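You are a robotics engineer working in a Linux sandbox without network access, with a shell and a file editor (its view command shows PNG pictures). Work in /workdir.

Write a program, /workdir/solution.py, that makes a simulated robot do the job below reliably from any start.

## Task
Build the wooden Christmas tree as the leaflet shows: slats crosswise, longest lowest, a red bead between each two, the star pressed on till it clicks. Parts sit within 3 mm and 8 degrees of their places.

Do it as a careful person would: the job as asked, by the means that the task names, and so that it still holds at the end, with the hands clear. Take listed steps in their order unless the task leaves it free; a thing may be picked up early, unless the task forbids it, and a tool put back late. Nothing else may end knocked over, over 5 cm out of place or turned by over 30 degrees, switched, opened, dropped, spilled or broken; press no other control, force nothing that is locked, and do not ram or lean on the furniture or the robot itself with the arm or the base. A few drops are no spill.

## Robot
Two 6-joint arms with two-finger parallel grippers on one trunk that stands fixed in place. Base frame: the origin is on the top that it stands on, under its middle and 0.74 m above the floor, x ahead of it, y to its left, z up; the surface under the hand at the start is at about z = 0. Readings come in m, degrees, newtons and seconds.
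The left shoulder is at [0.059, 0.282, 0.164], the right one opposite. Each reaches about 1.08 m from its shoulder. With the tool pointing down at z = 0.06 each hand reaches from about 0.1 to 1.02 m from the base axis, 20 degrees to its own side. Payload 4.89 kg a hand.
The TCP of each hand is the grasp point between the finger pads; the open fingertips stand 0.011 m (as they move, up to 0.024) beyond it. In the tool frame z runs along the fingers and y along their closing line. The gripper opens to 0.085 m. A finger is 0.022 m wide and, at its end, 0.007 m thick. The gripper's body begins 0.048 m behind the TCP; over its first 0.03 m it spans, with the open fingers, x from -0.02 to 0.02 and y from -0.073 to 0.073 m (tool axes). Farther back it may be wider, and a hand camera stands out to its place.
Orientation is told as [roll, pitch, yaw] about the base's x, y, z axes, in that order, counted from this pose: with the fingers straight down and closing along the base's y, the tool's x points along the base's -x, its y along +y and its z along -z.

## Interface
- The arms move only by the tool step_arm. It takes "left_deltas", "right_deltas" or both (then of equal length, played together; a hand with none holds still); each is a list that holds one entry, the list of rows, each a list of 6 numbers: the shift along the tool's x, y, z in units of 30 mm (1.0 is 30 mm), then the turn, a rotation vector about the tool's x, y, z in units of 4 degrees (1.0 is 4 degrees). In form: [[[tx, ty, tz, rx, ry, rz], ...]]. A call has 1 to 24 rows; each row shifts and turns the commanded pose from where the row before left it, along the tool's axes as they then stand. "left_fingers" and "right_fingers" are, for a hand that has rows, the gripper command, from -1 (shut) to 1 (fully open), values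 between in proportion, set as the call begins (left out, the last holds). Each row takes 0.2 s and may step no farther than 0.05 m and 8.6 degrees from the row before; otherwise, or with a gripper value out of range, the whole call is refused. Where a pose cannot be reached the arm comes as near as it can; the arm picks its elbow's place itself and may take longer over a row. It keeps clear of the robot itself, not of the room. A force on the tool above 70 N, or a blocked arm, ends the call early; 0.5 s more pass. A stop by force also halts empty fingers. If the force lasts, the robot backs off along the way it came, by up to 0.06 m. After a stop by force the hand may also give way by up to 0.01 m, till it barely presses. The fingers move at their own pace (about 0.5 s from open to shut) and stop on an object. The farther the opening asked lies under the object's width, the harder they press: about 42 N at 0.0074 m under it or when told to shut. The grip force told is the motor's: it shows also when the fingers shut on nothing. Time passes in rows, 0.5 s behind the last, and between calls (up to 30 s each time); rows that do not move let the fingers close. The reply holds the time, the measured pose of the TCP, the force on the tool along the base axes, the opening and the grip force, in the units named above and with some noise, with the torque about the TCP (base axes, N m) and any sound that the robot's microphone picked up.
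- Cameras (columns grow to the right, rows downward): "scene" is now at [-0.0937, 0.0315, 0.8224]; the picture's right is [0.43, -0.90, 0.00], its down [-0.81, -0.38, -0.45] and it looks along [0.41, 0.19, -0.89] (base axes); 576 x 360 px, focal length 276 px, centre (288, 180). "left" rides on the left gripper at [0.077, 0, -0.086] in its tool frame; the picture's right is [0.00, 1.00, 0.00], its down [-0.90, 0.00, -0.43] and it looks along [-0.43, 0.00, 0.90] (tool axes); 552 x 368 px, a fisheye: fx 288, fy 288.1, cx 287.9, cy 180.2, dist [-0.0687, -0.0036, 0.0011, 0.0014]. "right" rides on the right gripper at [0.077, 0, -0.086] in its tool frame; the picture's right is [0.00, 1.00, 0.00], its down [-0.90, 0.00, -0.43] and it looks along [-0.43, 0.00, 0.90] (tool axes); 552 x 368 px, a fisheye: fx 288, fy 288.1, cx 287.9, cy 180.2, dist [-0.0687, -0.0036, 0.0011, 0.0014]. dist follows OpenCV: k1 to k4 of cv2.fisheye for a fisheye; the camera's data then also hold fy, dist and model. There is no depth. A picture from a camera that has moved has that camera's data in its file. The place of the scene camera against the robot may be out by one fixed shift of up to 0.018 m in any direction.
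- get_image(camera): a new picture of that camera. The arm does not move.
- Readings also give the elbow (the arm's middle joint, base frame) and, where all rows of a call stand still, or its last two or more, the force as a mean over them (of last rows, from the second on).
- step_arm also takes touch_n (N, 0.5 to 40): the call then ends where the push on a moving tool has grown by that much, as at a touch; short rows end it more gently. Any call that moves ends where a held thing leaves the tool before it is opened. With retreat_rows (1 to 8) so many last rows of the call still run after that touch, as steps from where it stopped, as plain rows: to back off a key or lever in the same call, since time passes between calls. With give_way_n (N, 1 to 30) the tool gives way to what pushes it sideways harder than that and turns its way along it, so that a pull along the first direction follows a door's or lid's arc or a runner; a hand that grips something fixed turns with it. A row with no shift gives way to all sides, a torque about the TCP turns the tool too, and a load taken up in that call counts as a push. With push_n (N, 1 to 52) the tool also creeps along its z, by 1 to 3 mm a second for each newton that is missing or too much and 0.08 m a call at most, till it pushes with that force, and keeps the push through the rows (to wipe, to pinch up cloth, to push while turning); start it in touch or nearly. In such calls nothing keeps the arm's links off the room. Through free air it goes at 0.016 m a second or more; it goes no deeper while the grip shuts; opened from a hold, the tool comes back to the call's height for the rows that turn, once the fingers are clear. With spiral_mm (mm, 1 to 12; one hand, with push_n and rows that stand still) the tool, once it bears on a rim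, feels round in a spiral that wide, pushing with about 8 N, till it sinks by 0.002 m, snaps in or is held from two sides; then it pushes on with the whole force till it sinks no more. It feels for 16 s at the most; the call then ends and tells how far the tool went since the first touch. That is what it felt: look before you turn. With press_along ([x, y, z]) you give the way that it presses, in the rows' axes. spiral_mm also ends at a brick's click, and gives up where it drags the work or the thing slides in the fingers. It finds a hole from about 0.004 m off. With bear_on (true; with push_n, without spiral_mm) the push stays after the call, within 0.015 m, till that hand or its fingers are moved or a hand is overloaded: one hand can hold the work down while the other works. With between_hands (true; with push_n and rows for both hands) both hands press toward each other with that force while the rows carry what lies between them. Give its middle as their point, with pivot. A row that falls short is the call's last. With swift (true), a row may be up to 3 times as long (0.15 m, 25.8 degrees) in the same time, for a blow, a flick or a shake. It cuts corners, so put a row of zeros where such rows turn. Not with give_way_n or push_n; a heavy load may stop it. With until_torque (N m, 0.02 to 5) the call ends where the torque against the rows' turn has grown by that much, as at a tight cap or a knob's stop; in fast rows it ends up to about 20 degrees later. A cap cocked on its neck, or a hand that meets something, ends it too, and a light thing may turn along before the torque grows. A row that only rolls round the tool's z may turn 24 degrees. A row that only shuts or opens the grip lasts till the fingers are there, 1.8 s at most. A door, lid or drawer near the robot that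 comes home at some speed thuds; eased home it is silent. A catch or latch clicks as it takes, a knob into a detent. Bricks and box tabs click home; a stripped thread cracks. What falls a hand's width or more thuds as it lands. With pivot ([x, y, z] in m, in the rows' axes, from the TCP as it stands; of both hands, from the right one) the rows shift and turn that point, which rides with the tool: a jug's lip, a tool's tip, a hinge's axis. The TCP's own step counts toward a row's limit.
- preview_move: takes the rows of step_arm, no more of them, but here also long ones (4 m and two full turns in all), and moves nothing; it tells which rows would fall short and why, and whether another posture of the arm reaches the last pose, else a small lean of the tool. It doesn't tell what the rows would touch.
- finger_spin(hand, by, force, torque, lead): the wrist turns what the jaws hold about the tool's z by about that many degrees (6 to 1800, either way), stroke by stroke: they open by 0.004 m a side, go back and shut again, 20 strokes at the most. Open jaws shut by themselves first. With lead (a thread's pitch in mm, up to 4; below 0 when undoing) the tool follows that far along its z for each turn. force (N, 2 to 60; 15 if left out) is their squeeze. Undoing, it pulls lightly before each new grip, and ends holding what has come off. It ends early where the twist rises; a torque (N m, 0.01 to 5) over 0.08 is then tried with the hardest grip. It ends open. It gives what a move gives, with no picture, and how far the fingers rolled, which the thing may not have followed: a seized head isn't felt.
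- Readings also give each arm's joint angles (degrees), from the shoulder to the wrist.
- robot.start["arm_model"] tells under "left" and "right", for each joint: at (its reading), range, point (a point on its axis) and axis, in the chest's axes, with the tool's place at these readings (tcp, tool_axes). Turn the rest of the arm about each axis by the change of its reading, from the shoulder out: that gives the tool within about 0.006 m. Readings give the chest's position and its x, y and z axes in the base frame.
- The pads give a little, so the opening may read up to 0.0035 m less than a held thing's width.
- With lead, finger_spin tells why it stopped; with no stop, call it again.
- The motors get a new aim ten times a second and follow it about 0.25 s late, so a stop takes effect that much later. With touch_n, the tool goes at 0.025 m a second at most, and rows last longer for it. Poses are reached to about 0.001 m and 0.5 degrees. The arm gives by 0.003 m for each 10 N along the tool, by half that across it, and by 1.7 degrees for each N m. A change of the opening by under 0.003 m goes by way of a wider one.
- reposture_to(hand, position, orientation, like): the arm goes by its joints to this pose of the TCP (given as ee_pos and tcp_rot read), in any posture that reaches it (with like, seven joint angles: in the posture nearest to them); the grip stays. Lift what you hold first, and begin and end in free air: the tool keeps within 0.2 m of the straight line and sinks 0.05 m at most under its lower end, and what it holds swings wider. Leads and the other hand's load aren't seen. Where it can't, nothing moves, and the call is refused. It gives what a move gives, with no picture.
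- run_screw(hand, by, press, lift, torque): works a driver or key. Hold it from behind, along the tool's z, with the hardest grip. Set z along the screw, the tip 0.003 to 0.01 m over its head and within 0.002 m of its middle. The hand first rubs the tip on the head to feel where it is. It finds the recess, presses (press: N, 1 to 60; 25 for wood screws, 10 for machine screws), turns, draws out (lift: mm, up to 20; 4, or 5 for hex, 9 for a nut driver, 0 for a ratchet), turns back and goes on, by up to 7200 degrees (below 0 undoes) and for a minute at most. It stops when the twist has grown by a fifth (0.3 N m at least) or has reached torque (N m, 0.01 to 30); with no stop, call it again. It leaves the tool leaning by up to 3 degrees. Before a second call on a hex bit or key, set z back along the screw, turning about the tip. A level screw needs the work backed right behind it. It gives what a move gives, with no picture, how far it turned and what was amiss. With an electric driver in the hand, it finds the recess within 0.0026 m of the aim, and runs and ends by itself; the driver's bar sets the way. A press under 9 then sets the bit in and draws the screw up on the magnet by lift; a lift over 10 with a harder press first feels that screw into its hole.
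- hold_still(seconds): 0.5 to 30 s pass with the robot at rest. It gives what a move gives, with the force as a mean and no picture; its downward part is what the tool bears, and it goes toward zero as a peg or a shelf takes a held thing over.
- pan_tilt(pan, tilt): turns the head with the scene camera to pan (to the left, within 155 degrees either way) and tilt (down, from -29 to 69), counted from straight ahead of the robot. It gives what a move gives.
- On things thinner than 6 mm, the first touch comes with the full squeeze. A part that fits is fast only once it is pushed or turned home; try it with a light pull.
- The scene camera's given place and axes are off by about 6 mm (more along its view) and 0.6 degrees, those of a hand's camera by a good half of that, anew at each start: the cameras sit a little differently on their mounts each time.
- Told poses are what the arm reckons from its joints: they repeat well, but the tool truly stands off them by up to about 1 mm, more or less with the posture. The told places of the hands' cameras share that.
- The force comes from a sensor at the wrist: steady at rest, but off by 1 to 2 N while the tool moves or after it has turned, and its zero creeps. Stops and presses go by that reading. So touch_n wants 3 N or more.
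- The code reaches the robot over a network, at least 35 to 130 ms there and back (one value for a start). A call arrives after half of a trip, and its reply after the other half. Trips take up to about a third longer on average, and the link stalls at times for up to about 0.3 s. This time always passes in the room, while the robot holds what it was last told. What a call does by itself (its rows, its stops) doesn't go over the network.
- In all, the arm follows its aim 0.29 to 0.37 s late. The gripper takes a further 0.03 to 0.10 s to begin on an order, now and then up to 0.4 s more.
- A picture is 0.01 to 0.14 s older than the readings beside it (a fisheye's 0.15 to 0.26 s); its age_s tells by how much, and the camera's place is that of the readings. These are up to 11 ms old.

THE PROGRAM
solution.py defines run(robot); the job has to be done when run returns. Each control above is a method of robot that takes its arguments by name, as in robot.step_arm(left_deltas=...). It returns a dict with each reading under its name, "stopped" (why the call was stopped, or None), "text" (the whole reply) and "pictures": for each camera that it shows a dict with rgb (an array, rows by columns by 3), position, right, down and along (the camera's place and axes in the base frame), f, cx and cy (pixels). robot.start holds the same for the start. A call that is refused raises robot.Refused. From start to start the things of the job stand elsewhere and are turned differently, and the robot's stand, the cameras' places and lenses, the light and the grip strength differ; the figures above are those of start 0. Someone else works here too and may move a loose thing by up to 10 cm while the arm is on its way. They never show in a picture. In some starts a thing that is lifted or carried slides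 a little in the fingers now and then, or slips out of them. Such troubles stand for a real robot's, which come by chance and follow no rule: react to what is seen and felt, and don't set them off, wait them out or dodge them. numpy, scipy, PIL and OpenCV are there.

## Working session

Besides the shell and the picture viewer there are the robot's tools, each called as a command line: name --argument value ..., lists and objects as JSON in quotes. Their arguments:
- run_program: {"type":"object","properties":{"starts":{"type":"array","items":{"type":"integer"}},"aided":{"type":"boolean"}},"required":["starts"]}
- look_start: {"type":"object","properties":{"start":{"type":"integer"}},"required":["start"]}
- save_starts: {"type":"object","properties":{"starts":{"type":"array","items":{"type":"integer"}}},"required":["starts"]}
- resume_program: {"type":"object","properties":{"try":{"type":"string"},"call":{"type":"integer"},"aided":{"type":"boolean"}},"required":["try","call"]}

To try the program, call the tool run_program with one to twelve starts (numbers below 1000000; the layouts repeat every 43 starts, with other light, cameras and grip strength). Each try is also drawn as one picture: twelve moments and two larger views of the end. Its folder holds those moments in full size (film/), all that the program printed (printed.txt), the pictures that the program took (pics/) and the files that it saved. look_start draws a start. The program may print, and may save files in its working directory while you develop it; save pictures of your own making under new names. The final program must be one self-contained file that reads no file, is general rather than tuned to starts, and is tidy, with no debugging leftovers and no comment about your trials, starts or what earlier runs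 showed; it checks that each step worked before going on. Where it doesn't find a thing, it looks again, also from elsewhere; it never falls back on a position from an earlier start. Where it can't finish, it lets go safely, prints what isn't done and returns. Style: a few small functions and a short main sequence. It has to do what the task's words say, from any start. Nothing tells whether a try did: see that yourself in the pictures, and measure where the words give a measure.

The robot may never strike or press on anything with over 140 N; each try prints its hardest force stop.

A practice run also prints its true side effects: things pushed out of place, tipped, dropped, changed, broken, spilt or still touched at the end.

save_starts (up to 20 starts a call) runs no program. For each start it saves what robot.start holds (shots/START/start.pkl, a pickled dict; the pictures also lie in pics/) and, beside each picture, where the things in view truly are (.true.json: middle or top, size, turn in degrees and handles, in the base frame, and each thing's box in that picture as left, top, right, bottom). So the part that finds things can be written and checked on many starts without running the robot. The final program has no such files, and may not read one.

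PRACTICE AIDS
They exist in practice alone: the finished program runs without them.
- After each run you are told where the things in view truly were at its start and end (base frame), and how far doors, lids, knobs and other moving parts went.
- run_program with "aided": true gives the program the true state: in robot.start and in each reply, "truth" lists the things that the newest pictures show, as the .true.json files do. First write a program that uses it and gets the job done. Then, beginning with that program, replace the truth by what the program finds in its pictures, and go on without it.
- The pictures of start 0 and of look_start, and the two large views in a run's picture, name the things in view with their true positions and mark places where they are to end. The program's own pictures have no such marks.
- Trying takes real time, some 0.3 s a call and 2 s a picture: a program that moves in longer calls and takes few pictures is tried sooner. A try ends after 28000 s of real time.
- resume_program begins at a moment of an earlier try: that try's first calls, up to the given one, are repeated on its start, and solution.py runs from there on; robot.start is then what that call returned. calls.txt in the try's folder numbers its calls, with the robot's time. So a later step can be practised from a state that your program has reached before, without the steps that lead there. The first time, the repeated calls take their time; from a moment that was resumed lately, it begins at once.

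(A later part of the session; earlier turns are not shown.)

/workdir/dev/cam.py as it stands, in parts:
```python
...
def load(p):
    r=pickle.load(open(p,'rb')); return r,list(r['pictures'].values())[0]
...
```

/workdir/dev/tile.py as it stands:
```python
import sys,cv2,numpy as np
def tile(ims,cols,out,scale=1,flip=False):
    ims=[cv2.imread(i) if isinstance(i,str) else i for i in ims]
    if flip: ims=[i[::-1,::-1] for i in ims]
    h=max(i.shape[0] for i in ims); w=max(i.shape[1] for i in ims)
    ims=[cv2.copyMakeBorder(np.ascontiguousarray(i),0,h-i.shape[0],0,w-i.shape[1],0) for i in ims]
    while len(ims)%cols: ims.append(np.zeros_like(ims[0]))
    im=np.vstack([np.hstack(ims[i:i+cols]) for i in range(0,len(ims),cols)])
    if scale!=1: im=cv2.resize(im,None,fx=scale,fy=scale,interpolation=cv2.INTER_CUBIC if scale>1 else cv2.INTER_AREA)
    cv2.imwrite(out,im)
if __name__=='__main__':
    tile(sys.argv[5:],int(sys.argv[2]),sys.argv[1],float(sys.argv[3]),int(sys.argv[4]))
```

```bash
mkdir -p /workdir/src; cd /workdir; cat > src/a_geometry.py <<'E'
"""Builds the wooden slat tree: slats and beads threaded on the post, the star clicked on.

Poses are 4x4 matrices in the base frame; lengths are in metres and angles in degrees.
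"""
import itertools

import cv2
import numpy as np
from scipy.optimize import minimize
from scipy.spatial import ConvexHull
from scipy.spatial.transform import Rotation

UP = np.array([0.0, 0.0, 1.0])


class Trouble(Exception):
    """A step did not work out."""


# ---------------------------------------------------------------- poses

def frame(at=(0, 0, 0), yaw=0.0, pitch=0.0, roll=0.0):
    pose = np.eye(4)
    pose[:3, :3] = Rotation.from_euler("xyz", [roll, pitch, yaw], degrees=True).as_matrix()
    pose[:3, 3] = at
    return pose


DOWN = frame(pitch=180)


def tool_pose(at, heading=0.0, tilt=0.0):
    """The camera is behind the fingers, which lean forward by tilt from straight down."""
    return frame(at, heading, -tilt) @ DOWN


def twist(step):
    """The pose for a shift and a rotation vector (degrees)."""
    pose = np.eye(4)
    pose[:3, :3] = Rotation.from_rotvec(step[3:], degrees=True).as_matrix()
    pose[:3, 3] = step[:3]
    return pose


def between(first, second):
    """The shift and rotation vector from one pose to another, in the axes of the first."""
    change = inverse(first) @ second
    return np.r_[change[:3, 3], Rotation.from_matrix(change[:3, :3]).as_rotvec(degrees=True)]


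def inverse(pose):
    return np.linalg.inv(pose)


def apply(pose, points):
    return np.asarray(points) @ pose[:3, :3].T + pose[:3, 3]


def shifted(pose, by):
    return frame(by) @ pose


def raised(pose, by):
    return shifted(pose, by * UP)


def apart(first, second):
    return np.linalg.norm(first[:3, 3] - second[:3, 3])


def yaw_of(pose):
    return np.degrees(np.arctan2(pose[1, 0], pose[0, 0]))


def line(first, second, step=0.015, turn=5.0):
    """Poses on the straight way from first (left out) to second."""
    change = between(first, second)
    count = int(max(np.linalg.norm(change[:3]) / step, np.linalg.norm(change[3:]) / turn)) + 1
    return [first @ twist(change * (k + 1) / count) for k in range(count)]


def unit(vectors):
    return vectors / (np.linalg.norm(vectors, axis=-1, keepdims=True) + 1e-12)


E
cat > src/b_shapes.py <<'E'
# ---------------------------------------------------------------- shapes of the things

class Solid:
    """A convex piece of one colour."""

    def __init__(self, colour, corners):
        self.colour = colour
        self.corners = np.array(corners, float)
        hull = ConvexHull(self.corners)
        self.planes = np.unique(hull.equations.round(7), axis=0)
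        self.edges = {tuple(sorted(set(hull.simplices[i]) & set(hull.simplices[j])))
                      for i, near in enumerate(hull.neighbors) for j in near
                      if hull.equations[i, :3] @ hull.equations[j, :3] < 0.9999}
        self._marks = None

    def marks(self):
        """Points along the edges, and the edges' directions there."""
        if self._marks is None:
            points, tangents = [], []
            for first, second in (self.corners[list(edge)] for edge in sorted(self.edges)):
                length = np.linalg.norm(second - first)
                count = int(np.clip(length / 0.0015, 1, 40))
                points += [first + (second - first) * (k + 0.5) / count for k in range(count)]
                tangents += [(second - first) / length] * count
            self._marks = np.array(points), np.array(tangents)
        return self._marks

    def distance_along(self, origin, rays):
        """How far each ray goes till it enters the piece; infinite where it misses."""
        slope = rays @ self.planes[:, :3].T + 1e-15
        crossing = -(self.planes[:, :3] @ origin + self.planes[:, 3]) / slope
        enter = np.where(slope < 0, crossing, 0).max(1)
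        leave = np.where(slope > 0, crossing, np.inf).min(1)
        return np.where(enter < leave, enter, np.inf)


def corners(xs, ys, zs):
    return list(itertools.product(xs, ys, zs))


def ring(radius, z, sides=32):
    angles = np.arange(sides) * 2 * np.pi / sides
    return [(radius * np.cos(a), radius * np.sin(a), z) for a in angles]


def square(half, z):
    return corners((-half, half), (-half, half), (z,))


SLAT_LENGTHS = (0.24, 0.2, 0.165, 0.13, 0.095)
SLAT_WIDTH, SLAT_HEIGHT = 0.036, 0.013
BEAD_WIDTH, BEAD_HEIGHT = 0.033, 0.0213
STAR_THICKNESS, STAR_MIDDLE, STAR_RADIUS = 0.012, 0.046, 0.034
LOG_RADIUS, LOG_TOP, COLLAR_TOP, POST_TOP, PEG_TOP = 0.078, 0.04, 0.065, 0.2165, 0.228
POST_HALF = 0.006
LEAFLET_WIDTH, LEAFLET_LENGTH, LEAFLET_LEAN = 0.42, 0.305, 30.0


def slat_shape(length):
    """A green body with a pointed white tip at each end; the origin is in the middle of the hole."""
    ys, zs = (-SLAT_WIDTH / 2, SLAT_WIDTH / 2), (-SLAT_HEIGHT / 2, SLAT_HEIGHT / 2)
    half = length / 2
    body = Solid("green", corners((0.024 - half, half - 0.024), ys, zs))
    return [body] + [Solid("white", corners((end * (half - 0.024), end * (half - 0.016)), ys, zs)
                           + corners((end * half,), (0,), zs)) for end in (-1, 1)]


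def bead_shape():
    return [Solid("red", ring(BEAD_WIDTH / 2, -BEAD_HEIGHT / 2) + ring(BEAD_WIDTH / 2, BEAD_HEIGHT / 2))]


def star_shape():
    """Five points in the x-z plane on a round socket; the origin is at the socket's mouth."""
    def spoke(radius, angle):
        angle = np.radians(angle)
        return corners((radius * np.sin(angle),), (-STAR_THICKNESS / 2, STAR_THICKNESS / 2),
                       (STAR_MIDDLE + radius * np.cos(angle),))
    points = [Solid("gold", spoke(0, 0) + spoke(0.016, a - 36) + spoke(0.016, a + 36) + spoke(STAR_RADIUS, a))
              for a in range(0, 360, 72)]
    return points + [Solid("gold", ring(0.014, 0) + ring(0.014, 0.013) + ring(0.006, 0.022)),
                     Solid("gold", ring(0.006, 0.022, 12) + ring(0.006, 0.034, 12))]


def stand_shape():
    """The log slice with its collar, square post and round peg; the origin is on the table."""
    return [Solid("bark", ring(LOG_RADIUS + 0.002, 0) + ring(LOG_RADIUS + 0.002, LOG_TOP - 0.0004)),
            Solid("log", ring(LOG_RADIUS, LOG_TOP - 0.0001, 96) + ring(LOG_RADIUS, LOG_TOP, 96)),
            Solid("bark", ring(0.014, LOG_TOP, 16) + ring(0.014, COLLAR_TOP, 16)),
            Solid("post", square(POST_HALF, COLLAR_TOP) + square(POST_HALF, 0.14)),
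            Solid("post", square(POST_HALF, 0.14) + square(POST_HALF, 0.185)),
            Solid("post", square(POST_HALF, 0.185) + square(POST_HALF, POST_TOP - 0.004) + square(0.0045, POST_TOP)),
            Solid("post", ring(0.003, POST_TOP, 16) + ring(0.003, PEG_TOP - 0.003, 16) + ring(0.002, PEG_TOP, 16))]


def finger_reach(gap):
    """How far the fingertips stand beyond the TCP; the fingers swing on links as they shut."""
    return np.sqrt(0.0571 ** 2 - (gap / 2 - 0.005) ** 2) - 0.0324


def hand_shape(gap):
    """The parts of the gripper that its own camera sees, in the tool frame."""
    tip, half = finger_reach(gap), gap / 2
    shape = [Solid("hand", corners((-0.021, 0.021), (-0.035, 0.035), (-0.09, -0.044)))]
    for side in (-1, 1):
        shape.append(Solid("pad", corners((-0.011, 0.011), (side * half, side * (half + 0.0068)), (tip - 0.0375, tip))))
        shape.append(Solid("hand", corners((-0.012, 0.012), (side * (half + 0.0065), side * (half + 0.014)),
                                           (tip - 0.04, tip - 0.001))))
        links = [(half - 0.002, tip - 0.036), (half + 0.032, tip - 0.036), (0.072, -0.09), (0.005, -0.075)]
        shape.append(Solid("hand", [(x, side * y, z) for x in (-0.017, 0.017) for y, z in links]))
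    return shape


E
cat > src/c_vision.py <<'E'
# ---------------------------------------------------------------- seeing

def ramp(value, low, high):
    return np.clip((value - low) / (high - low), 0, 1)


def likeness(colour, rgb):
    """How much pixels look like a colour, from 0 to 1. The bare table is (1, 1, 1)."""
    r, g, b = np.moveaxis(rgb + 0.02, -1, 0)
    if colour == "green":
        return ramp(g / np.maximum(r, b), 1.06, 1.26)
    if colour == "red":
        return ramp(r / g, 1.3, 1.7) * ramp(r * b / g ** 2, 1.1, 1.4)
    if colour == "gold":
        return ramp(g / b, 1.6, 2.2) * ramp(r / g, 0.9, 1.05)
    if colour == "post":
        return ramp(r / b, 1.5, 1.9) * ramp(r / g, 2.0, 1.7) * ramp(r / g, 1.1, 1.25)
    if colour == "log":
        return ramp(r / b, 1.15, 1.3) * ramp(r / g, 1.35, 1.22) * ramp(g, 0.3, 0.55)
    return ramp(g, 0.95, 0.45)


class View:
    """One picture of a hand camera, with the camera's pose and the hand that stands in it."""

    def __init__(self, picture, camera, hand, white):
        self.lens = picture
        self.camera, self.hand = camera, hand
        self.rgb = (cv2.GaussianBlur(picture["rgb"].astype(np.float32), (0, 0), 0.6) / white).astype(np.float32)
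        self.lit = cv2.erode(np.uint8(self.off_axis(np.stack(np.indices(self.rgb.shape[:2])[::-1], -1)) < 0.93),
                             np.ones((5, 5)), borderValue=0)

    def off_axis(self, pixels):
        return np.linalg.norm(self.centred(pixels), axis=-1)

    def centred(self, pixels):
        return (pixels - np.array([self.lens["cx"], self.lens["cy"]])) / (self.lens["f"], self.lens["fy"])

    def bend(self, angle):
        return 1 + sum(k * angle ** (2 * n + 2) for n, k in enumerate(self.lens["dist"]))

    def project(self, points):
        local = apply(inverse(self.camera), points)
        angle = np.arctan2(np.linalg.norm(local[..., :2], axis=-1), local[..., 2])[..., None]
        flat = unit(local[..., :2]) * angle * self.bend(np.minimum(angle, 1.5))
        return flat * (self.lens["f"], self.lens["fy"]) + (self.lens["cx"], self.lens["cy"])

    def rays(self, pixels):
        radius = angle = self.off_axis(pixels)[..., None]
        for _ in range(5):
            angle = radius / self.bend(angle)
        return np.concatenate([unit(self.centred(pixels)) * np.sin(angle), np.cos(angle)], -1) @ self.camera[:3, :3].T

    def on_level(self, pixels, z):
        rays, origin = self.rays(pixels), self.camera[:3, 3]
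        return origin + rays * ((z - origin[2]) / np.minimum(rays[..., 2], -1e-3))[..., None]

    def sample(self, image, pixels):
        pixels = np.float32(pixels)
        return cv2.remap(image, pixels[..., 0], pixels[..., 1], cv2.INTER_LINEAR)

    def shows(self, pixels):
        return self.sample(self.lit, pixels[None])[0] > 0 if len(pixels) else np.zeros(0, bool)

    def first_hit(self, rays, scene):
        """For each ray, the colour that it meets first and the number of that thing in the scene."""
        nearest, owner = np.full(len(rays), np.inf), np.full(len(rays), -1)
        colour = np.full(len(rays), "", "U5")
        for number, (shape, pose) in enumerate(scene):
            origin, local = apply(inverse(pose), self.camera[:3, 3]), rays @ pose[:3, :3]
            for solid in shape:
                distance = solid.distance_along(origin, local)
                closer = distance < nearest
                nearest[closer], colour[closer], owner[closer] = distance[closer], solid.colour, number
        return colour, owner

    def outline(self, shape, pose, colour, around):
        """The shape's edge points that should show as a border of the colour, and their outward normals."""
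        marks = [solid.marks() for solid in shape if solid.colour == colour]
        points, tangents = (np.vstack(column) for column in zip(*marks))
        keep = self.shows(self.project(apply(pose, points)))
        points, tangents = points[keep], tangents[keep]
        place = apply(pose, points)
        sight = place - self.camera[:3, 3]
        aside = 2e-5 * unit(np.cross(sight, tangents @ pose[:3, :3].T))
        scene = [(shape, pose), self.hand, *around]
        (left, left_of), (right, right_of) = (self.first_hit(unit(sight + k * aside), scene) for k in (1, -1))
        on_left = (left == colour) & (left_of == 0) & (right != colour)
        on_right = (right == colour) & (right_of == 0) & (left != colour)
        keep = (on_left | on_right) & ~np.isin(np.where(on_left, right, left), ("hand", "pad"))
        along = unit(self.project(place + 1e-4 * tangents @ pose[:3, :3].T) - self.project(place))
        normals = along[:, ::-1] * (1, -1)
        outward = self.project(place + aside * np.where(on_left, -1, 1)[:, None]) - self.project(place)
        return points[keep], (normals * np.sign((normals * outward).sum(1))[:, None])[keep]

    def border(self, pixels, normals, colour, reach):
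        """How far along each normal the colour really ends, in pixels; NaN where it is not seen to."""
        if not len(pixels):
            return np.zeros(0)
        steps = np.arange(-reach - 2.5, reach + 2.75, 0.5)
        probes = pixels[:, None] + steps[:, None] * normals[:, None]
        strip = self.sample(self.rgb, probes)
        like = likeness(colour, strip)
        slope = np.linalg.norm(strip[:, 2:] - strip[:, :-2], axis=-1)[:, 3:-3]
        drop = (like[:, :-8] - like[:, 8:]) * (self.sample(self.lit, probes)[:, 4:-4] > 0)
        before, here, after = slope[:, :-2], slope[:, 1:-1], slope[:, 2:]
        steps, drop = steps[5:-5], drop[:, 1:-1]
        score = (here >= before) * (here > after) * (drop > 0.25) * drop * np.sqrt(here) / (1 + 2 * (steps / reach) ** 2)
        best = np.arange(len(pixels)), score.argmax(1)
        between_steps = 0.25 * (after - before)[best] / np.maximum((2 * here - before - after)[best], 1e-6)
        return np.where(score[best] > 0.04, steps[best[1]] + between_steps, np.nan)


def fit(shape, colours, pose, views, leeway, around=(), reaches=(12, 6, 3, 2)):
    """Moves a shape till its outline lies on the borders in the pictures.

    Leeway is how far it is likely to be off, along and about its own axes. Gives the pose and
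    the share of the outline that was found.
    """
    leeway = np.array(leeway, float)
    free = np.flatnonzero(leeway)
    state, found = np.zeros(6), 0.0
    for reach in reaches:
        now, marks = pose @ twist(state), []
        for view, colour in itertools.product(views, colours):
            points, normals = view.outline(shape, now, colour, around)
            pixels = view.project(apply(now, points))
            marks.append((view, points, normals, (pixels * normals).sum(1) + view.border(pixels, normals, colour, reach)))

        def misses(trial):
            at = pose @ twist(trial)
            return np.concatenate([(view.project(apply(at, points)) * normals).sum(1) - seen
                                   for view, points, normals, seen in marks])

        for _ in range(4):
            miss = misses(state)
            seen = np.isfinite(miss)
            if seen.sum() < 8:
                return now, 0.0
            slopes = np.array([misses(state + 1e-3 * np.diag(leeway)[k]) - miss for k in free]).T[seen] * 1e3
            weight = 0.2 / (1 + (miss[seen] / (0.3 * reach)) ** 2)
            step = np.linalg.solve((slopes.T * weight) @ slopes + np.eye(len(free)),
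                                   (slopes.T * weight) @ miss[seen] + state[free] / leeway[free])
            state[free] -= step * leeway[free]
        found = np.mean(np.abs(np.nan_to_num(misses(state), nan=9)) < 1.2)
    return pose @ twist(state), found


E
cat > dev/dbg.py <<'E'
def draw(view,shape,colours,pose,around=(),scale=2,crop=None,reach=2):
    im=np.uint8(np.clip(view.rgb[:,:,::-1]*190,0,255)); im=cv2.resize(im,None,fx=scale,fy=scale,interpolation=cv2.INTER_CUBIC); allp=[]
    for c in colours:
        P,N=view.outline(shape,pose,c,around); px=view.project(apply(pose,P)); o=view.border(px,N,c,reach); allp.append(px)
        for p,k in zip(px,o):
            cv2.circle(im,tuple(np.int32(((p+0.5)*scale-0.5)*16)),12,(255,255,0) if abs(k)<1.2 else (255,0,255),-1,cv2.LINE_AA,4)
    if crop:
        allp=np.vstack(allp)
        c=np.int32((allp.min(0)+allp.max(0))/2*scale) if len(allp) else np.array(im.shape[1::-1])//2
        im=cv2.getRectSubPix(im,crop,(float(c[0]),float(c[1])))
    return im
MOUNT0=np.eye(4); MOUNT0[:3,:3]=Rotation.from_matrix(np.array([[0,1,0],[-0.9037,0,-0.4282],[-0.4282,0,0.9037]]).T).as_matrix(); MOUNT0[:3,3]=[0.0766,0,-0.0866]
def told(p):
    T=np.eye(4); T[:3,:3]=Rotation.from_matrix(np.array([p['right'],p['down'],p['along']]).T).as_matrix(); T[:3,3]=p['position']; return T
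E
cat > dev/t1.py <<'E'
import sys,pickle,time; sys.path.insert(0,'dev')
for f in ['src/a_geometry.py','src/b_shapes.py','src/c_vision.py','dev/dbg.py']: exec(open(f).read())
from tile import tile
np.set_printoptions(suppress=True,precision=2,linewidth=200)
X=[];ims=[]
for s in range(20):
    d=pickle.load(open(f'shots/{s}/start.pkl','rb'))
    for h in('left','right'):
        p=d['pictures'][h]; hs=hand_shape(d[h+'_finger_gap']); w=np.median(p['rgb'][200:320,220:360].reshape(-1,3),0)
        v=View(p,MOUNT0,([],np.eye(4)),w)
        # hand expressed about the camera so that the leeway means mount errors
        cs=[Solid(k.colour,apply(inverse(MOUNT0),k.corners)) for k in hs]
        t=time.time(); T,q=fit(cs,['pad'],MOUNT0,[v],[.002]*3+[.2]*3,reaches=(20,10,5,3,2)); x=between(T,MOUNT0)
        x[:3]*=1000; X.append(np.r_[x,q]); 
        if s<8: print(s,h,x,round(q,2),round(time.time()-t,2))
        if s<4: ims.append(draw(v,cs,['pad'],T,scale=3,crop=(900,330)))
X=np.array(X); X=X[X[:,6]>0.5]; print(len(X),X.mean(0),X.std(0))
tile(ims,2,'dev/a.png')
E
python3 dev/t1.py
```

```text
0 left [ 0.45 -1.02 -4.19 -0.01  0.02  0.01] 0.77 0.02
0 right [-2.44 -2.    3.98  0.06 -0.06  0.01] 0.73 0.02
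1 left [ 1.07  4.15  2.93 -0.06  0.03  0.01] 0.77 0.02
1 right [ 1.03  0.07 -0.03 -0.    0.03  0.  ] 0.8 0.02
2 left [-0.79 -0.67  0.53  0.01 -0.    0.02] 0.71 0.02
2 right [ 1.26  0.28  0.57 -0.   -0.01 -0.09] 0.82 0.02
3 left [-0.47  1.63  1.75 -0.02  0.01  0.04] 0.78 0.02
3 right [ 3.38 -0.99 -3.02 -0.    0.08 -0.02] 0.63 0.02
4 left [ 1.18  1.    2.03 -0.01  0.05  0.03] 0.67 0.02
4 right [-0.6  -1.38 -0.77  0.02  0.02  0.07] 0.83 0.03
5 left [-0.03 -1.31  4.34  0.05  0.01  0.02] 0.78 0.02
5 right [-0.39  0.36 -1.44 -0.02  0.    0.02] 0.87 0.02
6 left [ 0.86 -2.48  0.99  0.05  0.03  0.01] 0.67 0.02
6 right [-1.23  0.47  1.22 -0.01 -0.04 -0.02] 0.82 0.02
7 left [-0.01  1.58  4.8  -0.   -0.01 -0.03] 0.83 0.02
7 right [-4.15 -0.55 -1.14  0.   -0.1   0.02] 0.81 0.02
39 [ 0.19  0.26  0.85 -0.    0.01  0.    0.77] [1.73 1.96 2.36 0.04 0.04 0.03 0.09]
```

View /workdir/dev/a.png

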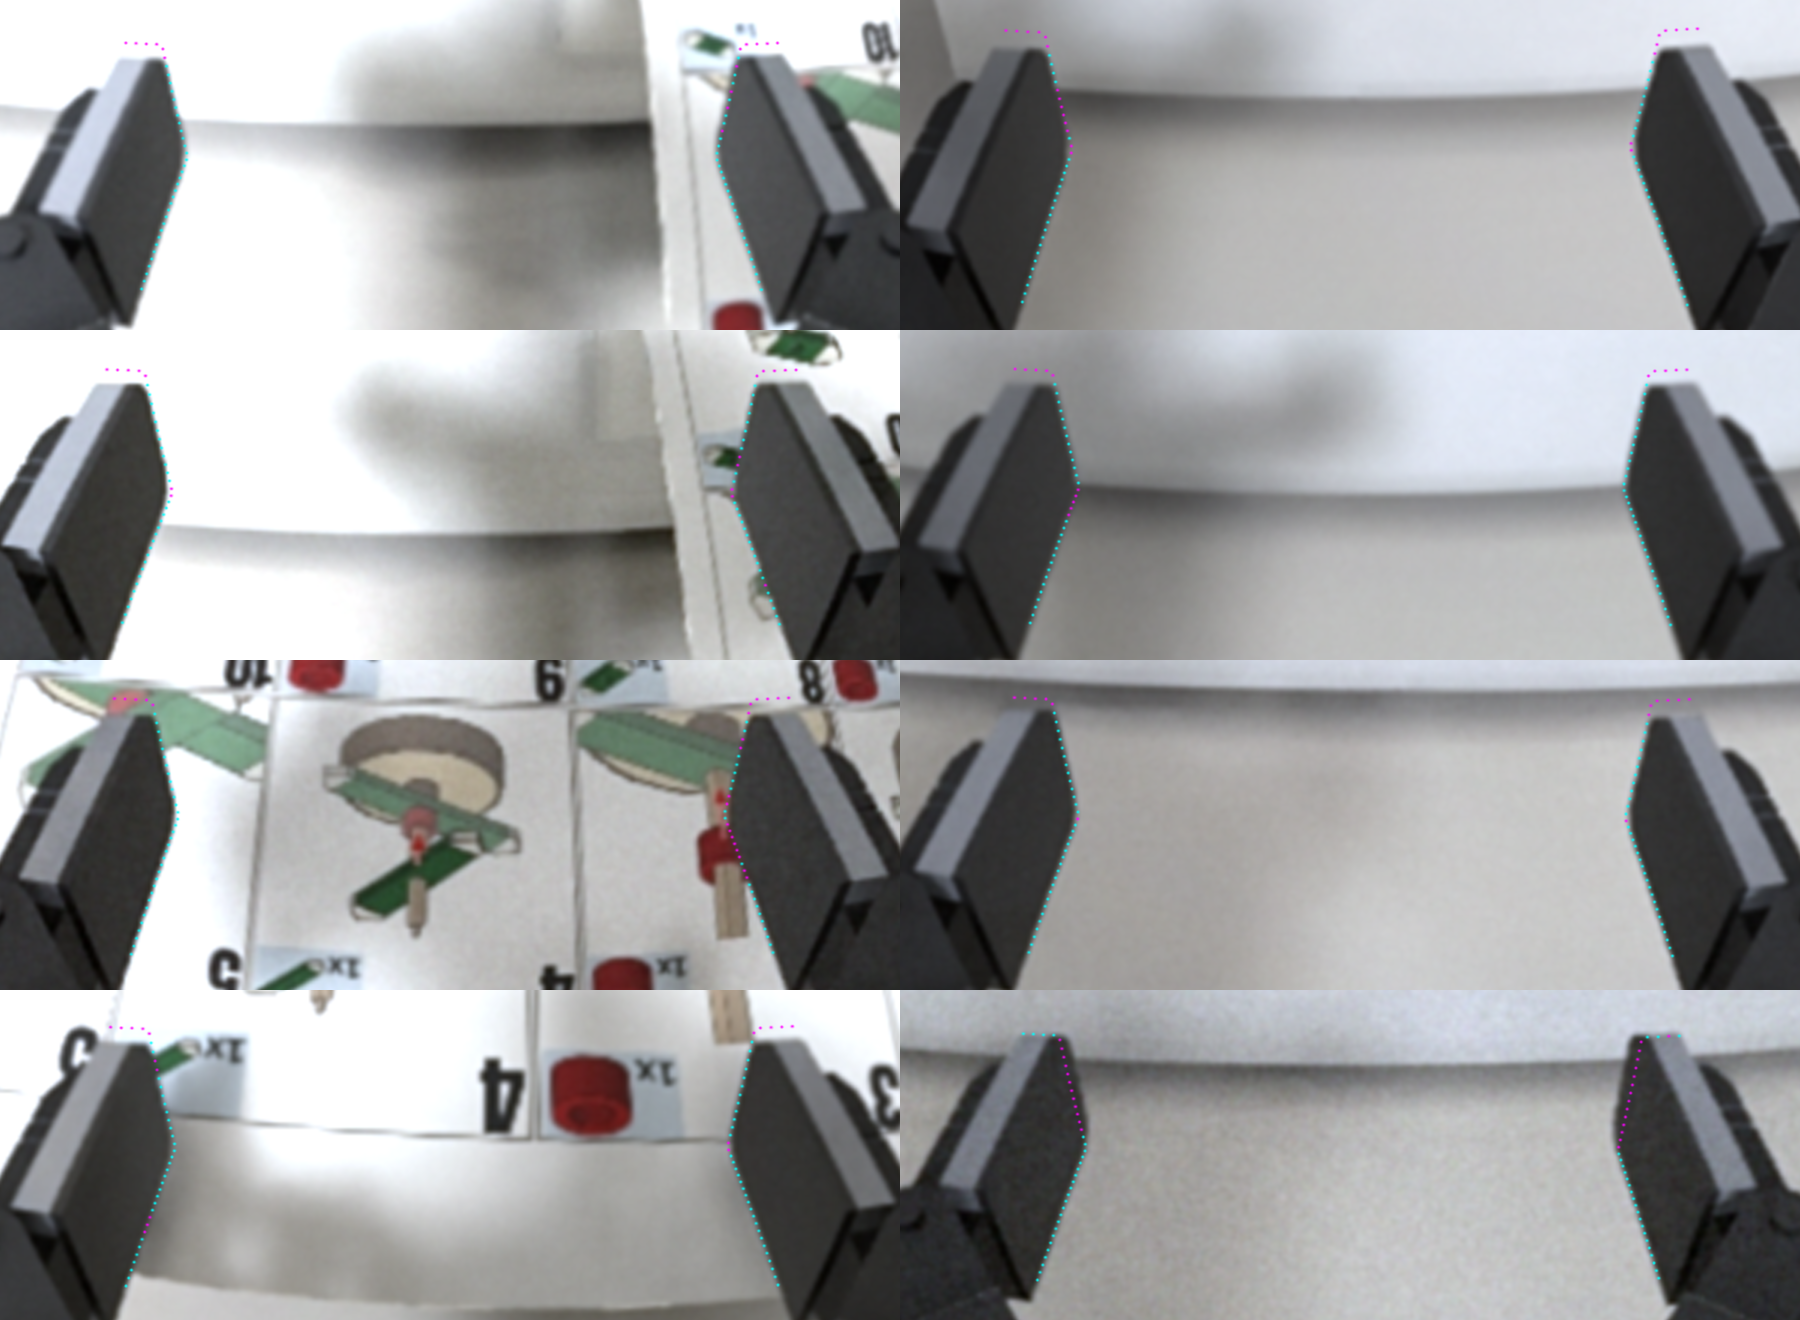

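```bash
cd /workdir; cat > dev/t2.py <<'E'
import sys,pickle,time; sys.path.insert(0,'dev')
for f in ['src/a_geometry.py','src/b_shapes.py','src/c_vision.py','dev/dbg.py']: exec(open(f).read())
from tile import tile
np.set_printoptions(suppress=True,precision=2,linewidth=200)
V=[]
for s in range(20):
    d=pickle.load(open(f'shots/{s}/start.pkl','rb'))
    for h in('left','right'):
        p=d['pictures'][h]; w=np.median(p['rgb'][200:320,220:360].reshape(-1,3),0)
        V.append((View(p,MOUNT0,([],np.eye(4)),w),d[h+'_finger_gap']))
print([g for v,g in V])
def shape(gap,rad,dt,dy,wx):
    hs=[k for k in hand_shape(gap) if k.colour!='pad']; tip=finger_reach(gap)+dt; half=gap/2+dy
    prof=[(sx*(wx-rad+rad*np.cos(a)),tip-rad+rad*np.sin(a)) for sx in(-1,1) for a in np.radians([0,22.5,45,67.5,90])]+[(-wx,tip-0.0375),(wx,tip-0.0375)]
    for side in(-1,1): hs.append(Solid('pad',[(x,side*y,z) for x,z in prof for y in(half,half+0.0068)]))
    return [Solid(k.colour,apply(inverse(MOUNT0),k.corners)) for k in hs]
def ev(par,show=False):
    X=[];ims=[];E=[]
    for v,g in V[:40 if show else 16]:
        cs=shape(g,*par); T,q=fit(cs,['pad'],MOUNT0,[v],[.002]*3+[.3]*3,reaches=(20,10,5,3,2)); x=between(T,MOUNT0); x[:3]*=1000; X.append(np.r_[x,q])
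        P,N=v.outline(cs,T,'pad',()); o=v.border(v.project(apply(T,P)),N,'pad',3); E.append(np.minimum(np.abs(o[np.isfinite(o)]),1.5).mean())
        if show and len(ims)<8: ims.append(draw(v,cs,['pad'],T,scale=3,crop=(900,330)))
    X=np.array(X); print(np.array(par)*1000,'err %.3f'%np.median(E),np.median(X,0),X.std(0))
    if show: tile(ims,2,'dev/a.png')
for rad in [0.002,0.003,0.004,0.005,0.006]:
  for wx in [0.011,0.0105]:
    ev((rad,0,0,wx))
ev((0.004,0,0,0.011),True)
E
python3 dev/t2.py
```

```text
[0.0852, 0.0852, 0.0851, 0.0851, 0.0851, 0.0851, 0.0851, 0.0851, 0.0851, 0.0851, 0.0852, 0.0852, 0.0852, 0.0852, 0.0852, 0.0852, 0.0853, 0.0853, 0.0851, 0.0851, 0.0852, 0.0852, 0.0851, 0.0851, 0.0851, 0.0851, 0.0851, 0.0851, 0.0853, 0.0853, 0.0851, 0.0851, 0.0852, 0.0852, 0.0853, 0.0853, 0.0853, 0.0853, 0.0851, 0.0851]
[ 2.  0.  0. 11.] err 0.571 [-0.03 -0.54  1.03  0.06  0.02  0.02  0.77] [1.55 1.44 2.58 0.06 0.08 0.05 0.09]
[ 2.   0.   0.  10.5] err 0.358 [-0.06 -0.43  0.78  0.04  0.02  0.03  0.91] [1.57 1.54 2.88 0.07 0.09 0.11 0.08]
[ 3.  0.  0. 11.] err 0.422 [-0.06 -0.21  0.91  0.04  0.03  0.02  0.87] [1.57 1.46 2.75 0.06 0.09 0.05 0.12]
[ 3.   0.   0.  10.5] err 0.235 [-0.06 -0.32  0.71  0.02  0.02  0.03  0.93] [1.58 1.58 2.96 0.08 0.09 0.11 0.06]
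[ 4.  0.  0. 11.] err 0.287 [-0.05  0.    0.87  0.02  0.02  0.03  0.91] [1.56 1.53 2.86 0.07 0.09 0.09 0.07]
[ 4.   0.   0.  10.5] err 0.259 [-0.05 -0.15  0.54  0.    0.02  0.03  0.93] [1.58 1.59 2.92 0.08 0.09 0.09 0.07]
[ 5.  0.  0. 11.] err 0.216 [-0.06  0.13  0.75 -0.    0.02  0.03  0.93] [1.57 1.56 2.91 0.08 0.09 0.1  0.06]
[ 5.   0.   0.  10.5] err 0.363 [ 0.   -0.06  0.33 -0.01  0.02  0.03  0.9 ] [1.56 1.58 2.77 0.07 0.09 0.07 0.07]
[ 6.  0.  0. 11.] err 0.266 [-0.04  0.25  0.6  -0.01  0.02  0.03  0.92] [1.56 1.57 2.82 0.08 0.08 0.08 0.07]
[ 6.   0.   0.  10.5] err 0.446 [ 0.01 -0.1   0.11 -0.01  0.01  0.03  0.8 ] [1.55 1.6  2.48 0.07 0.08 0.05 0.08]
[ 4.  0.  0. 11.] err 0.281 [0.11 0.18 1.09 0.01 0.02 0.01 0.91] [1.61 2.06 2.68 0.09 0.09 0.08 0.12]
```

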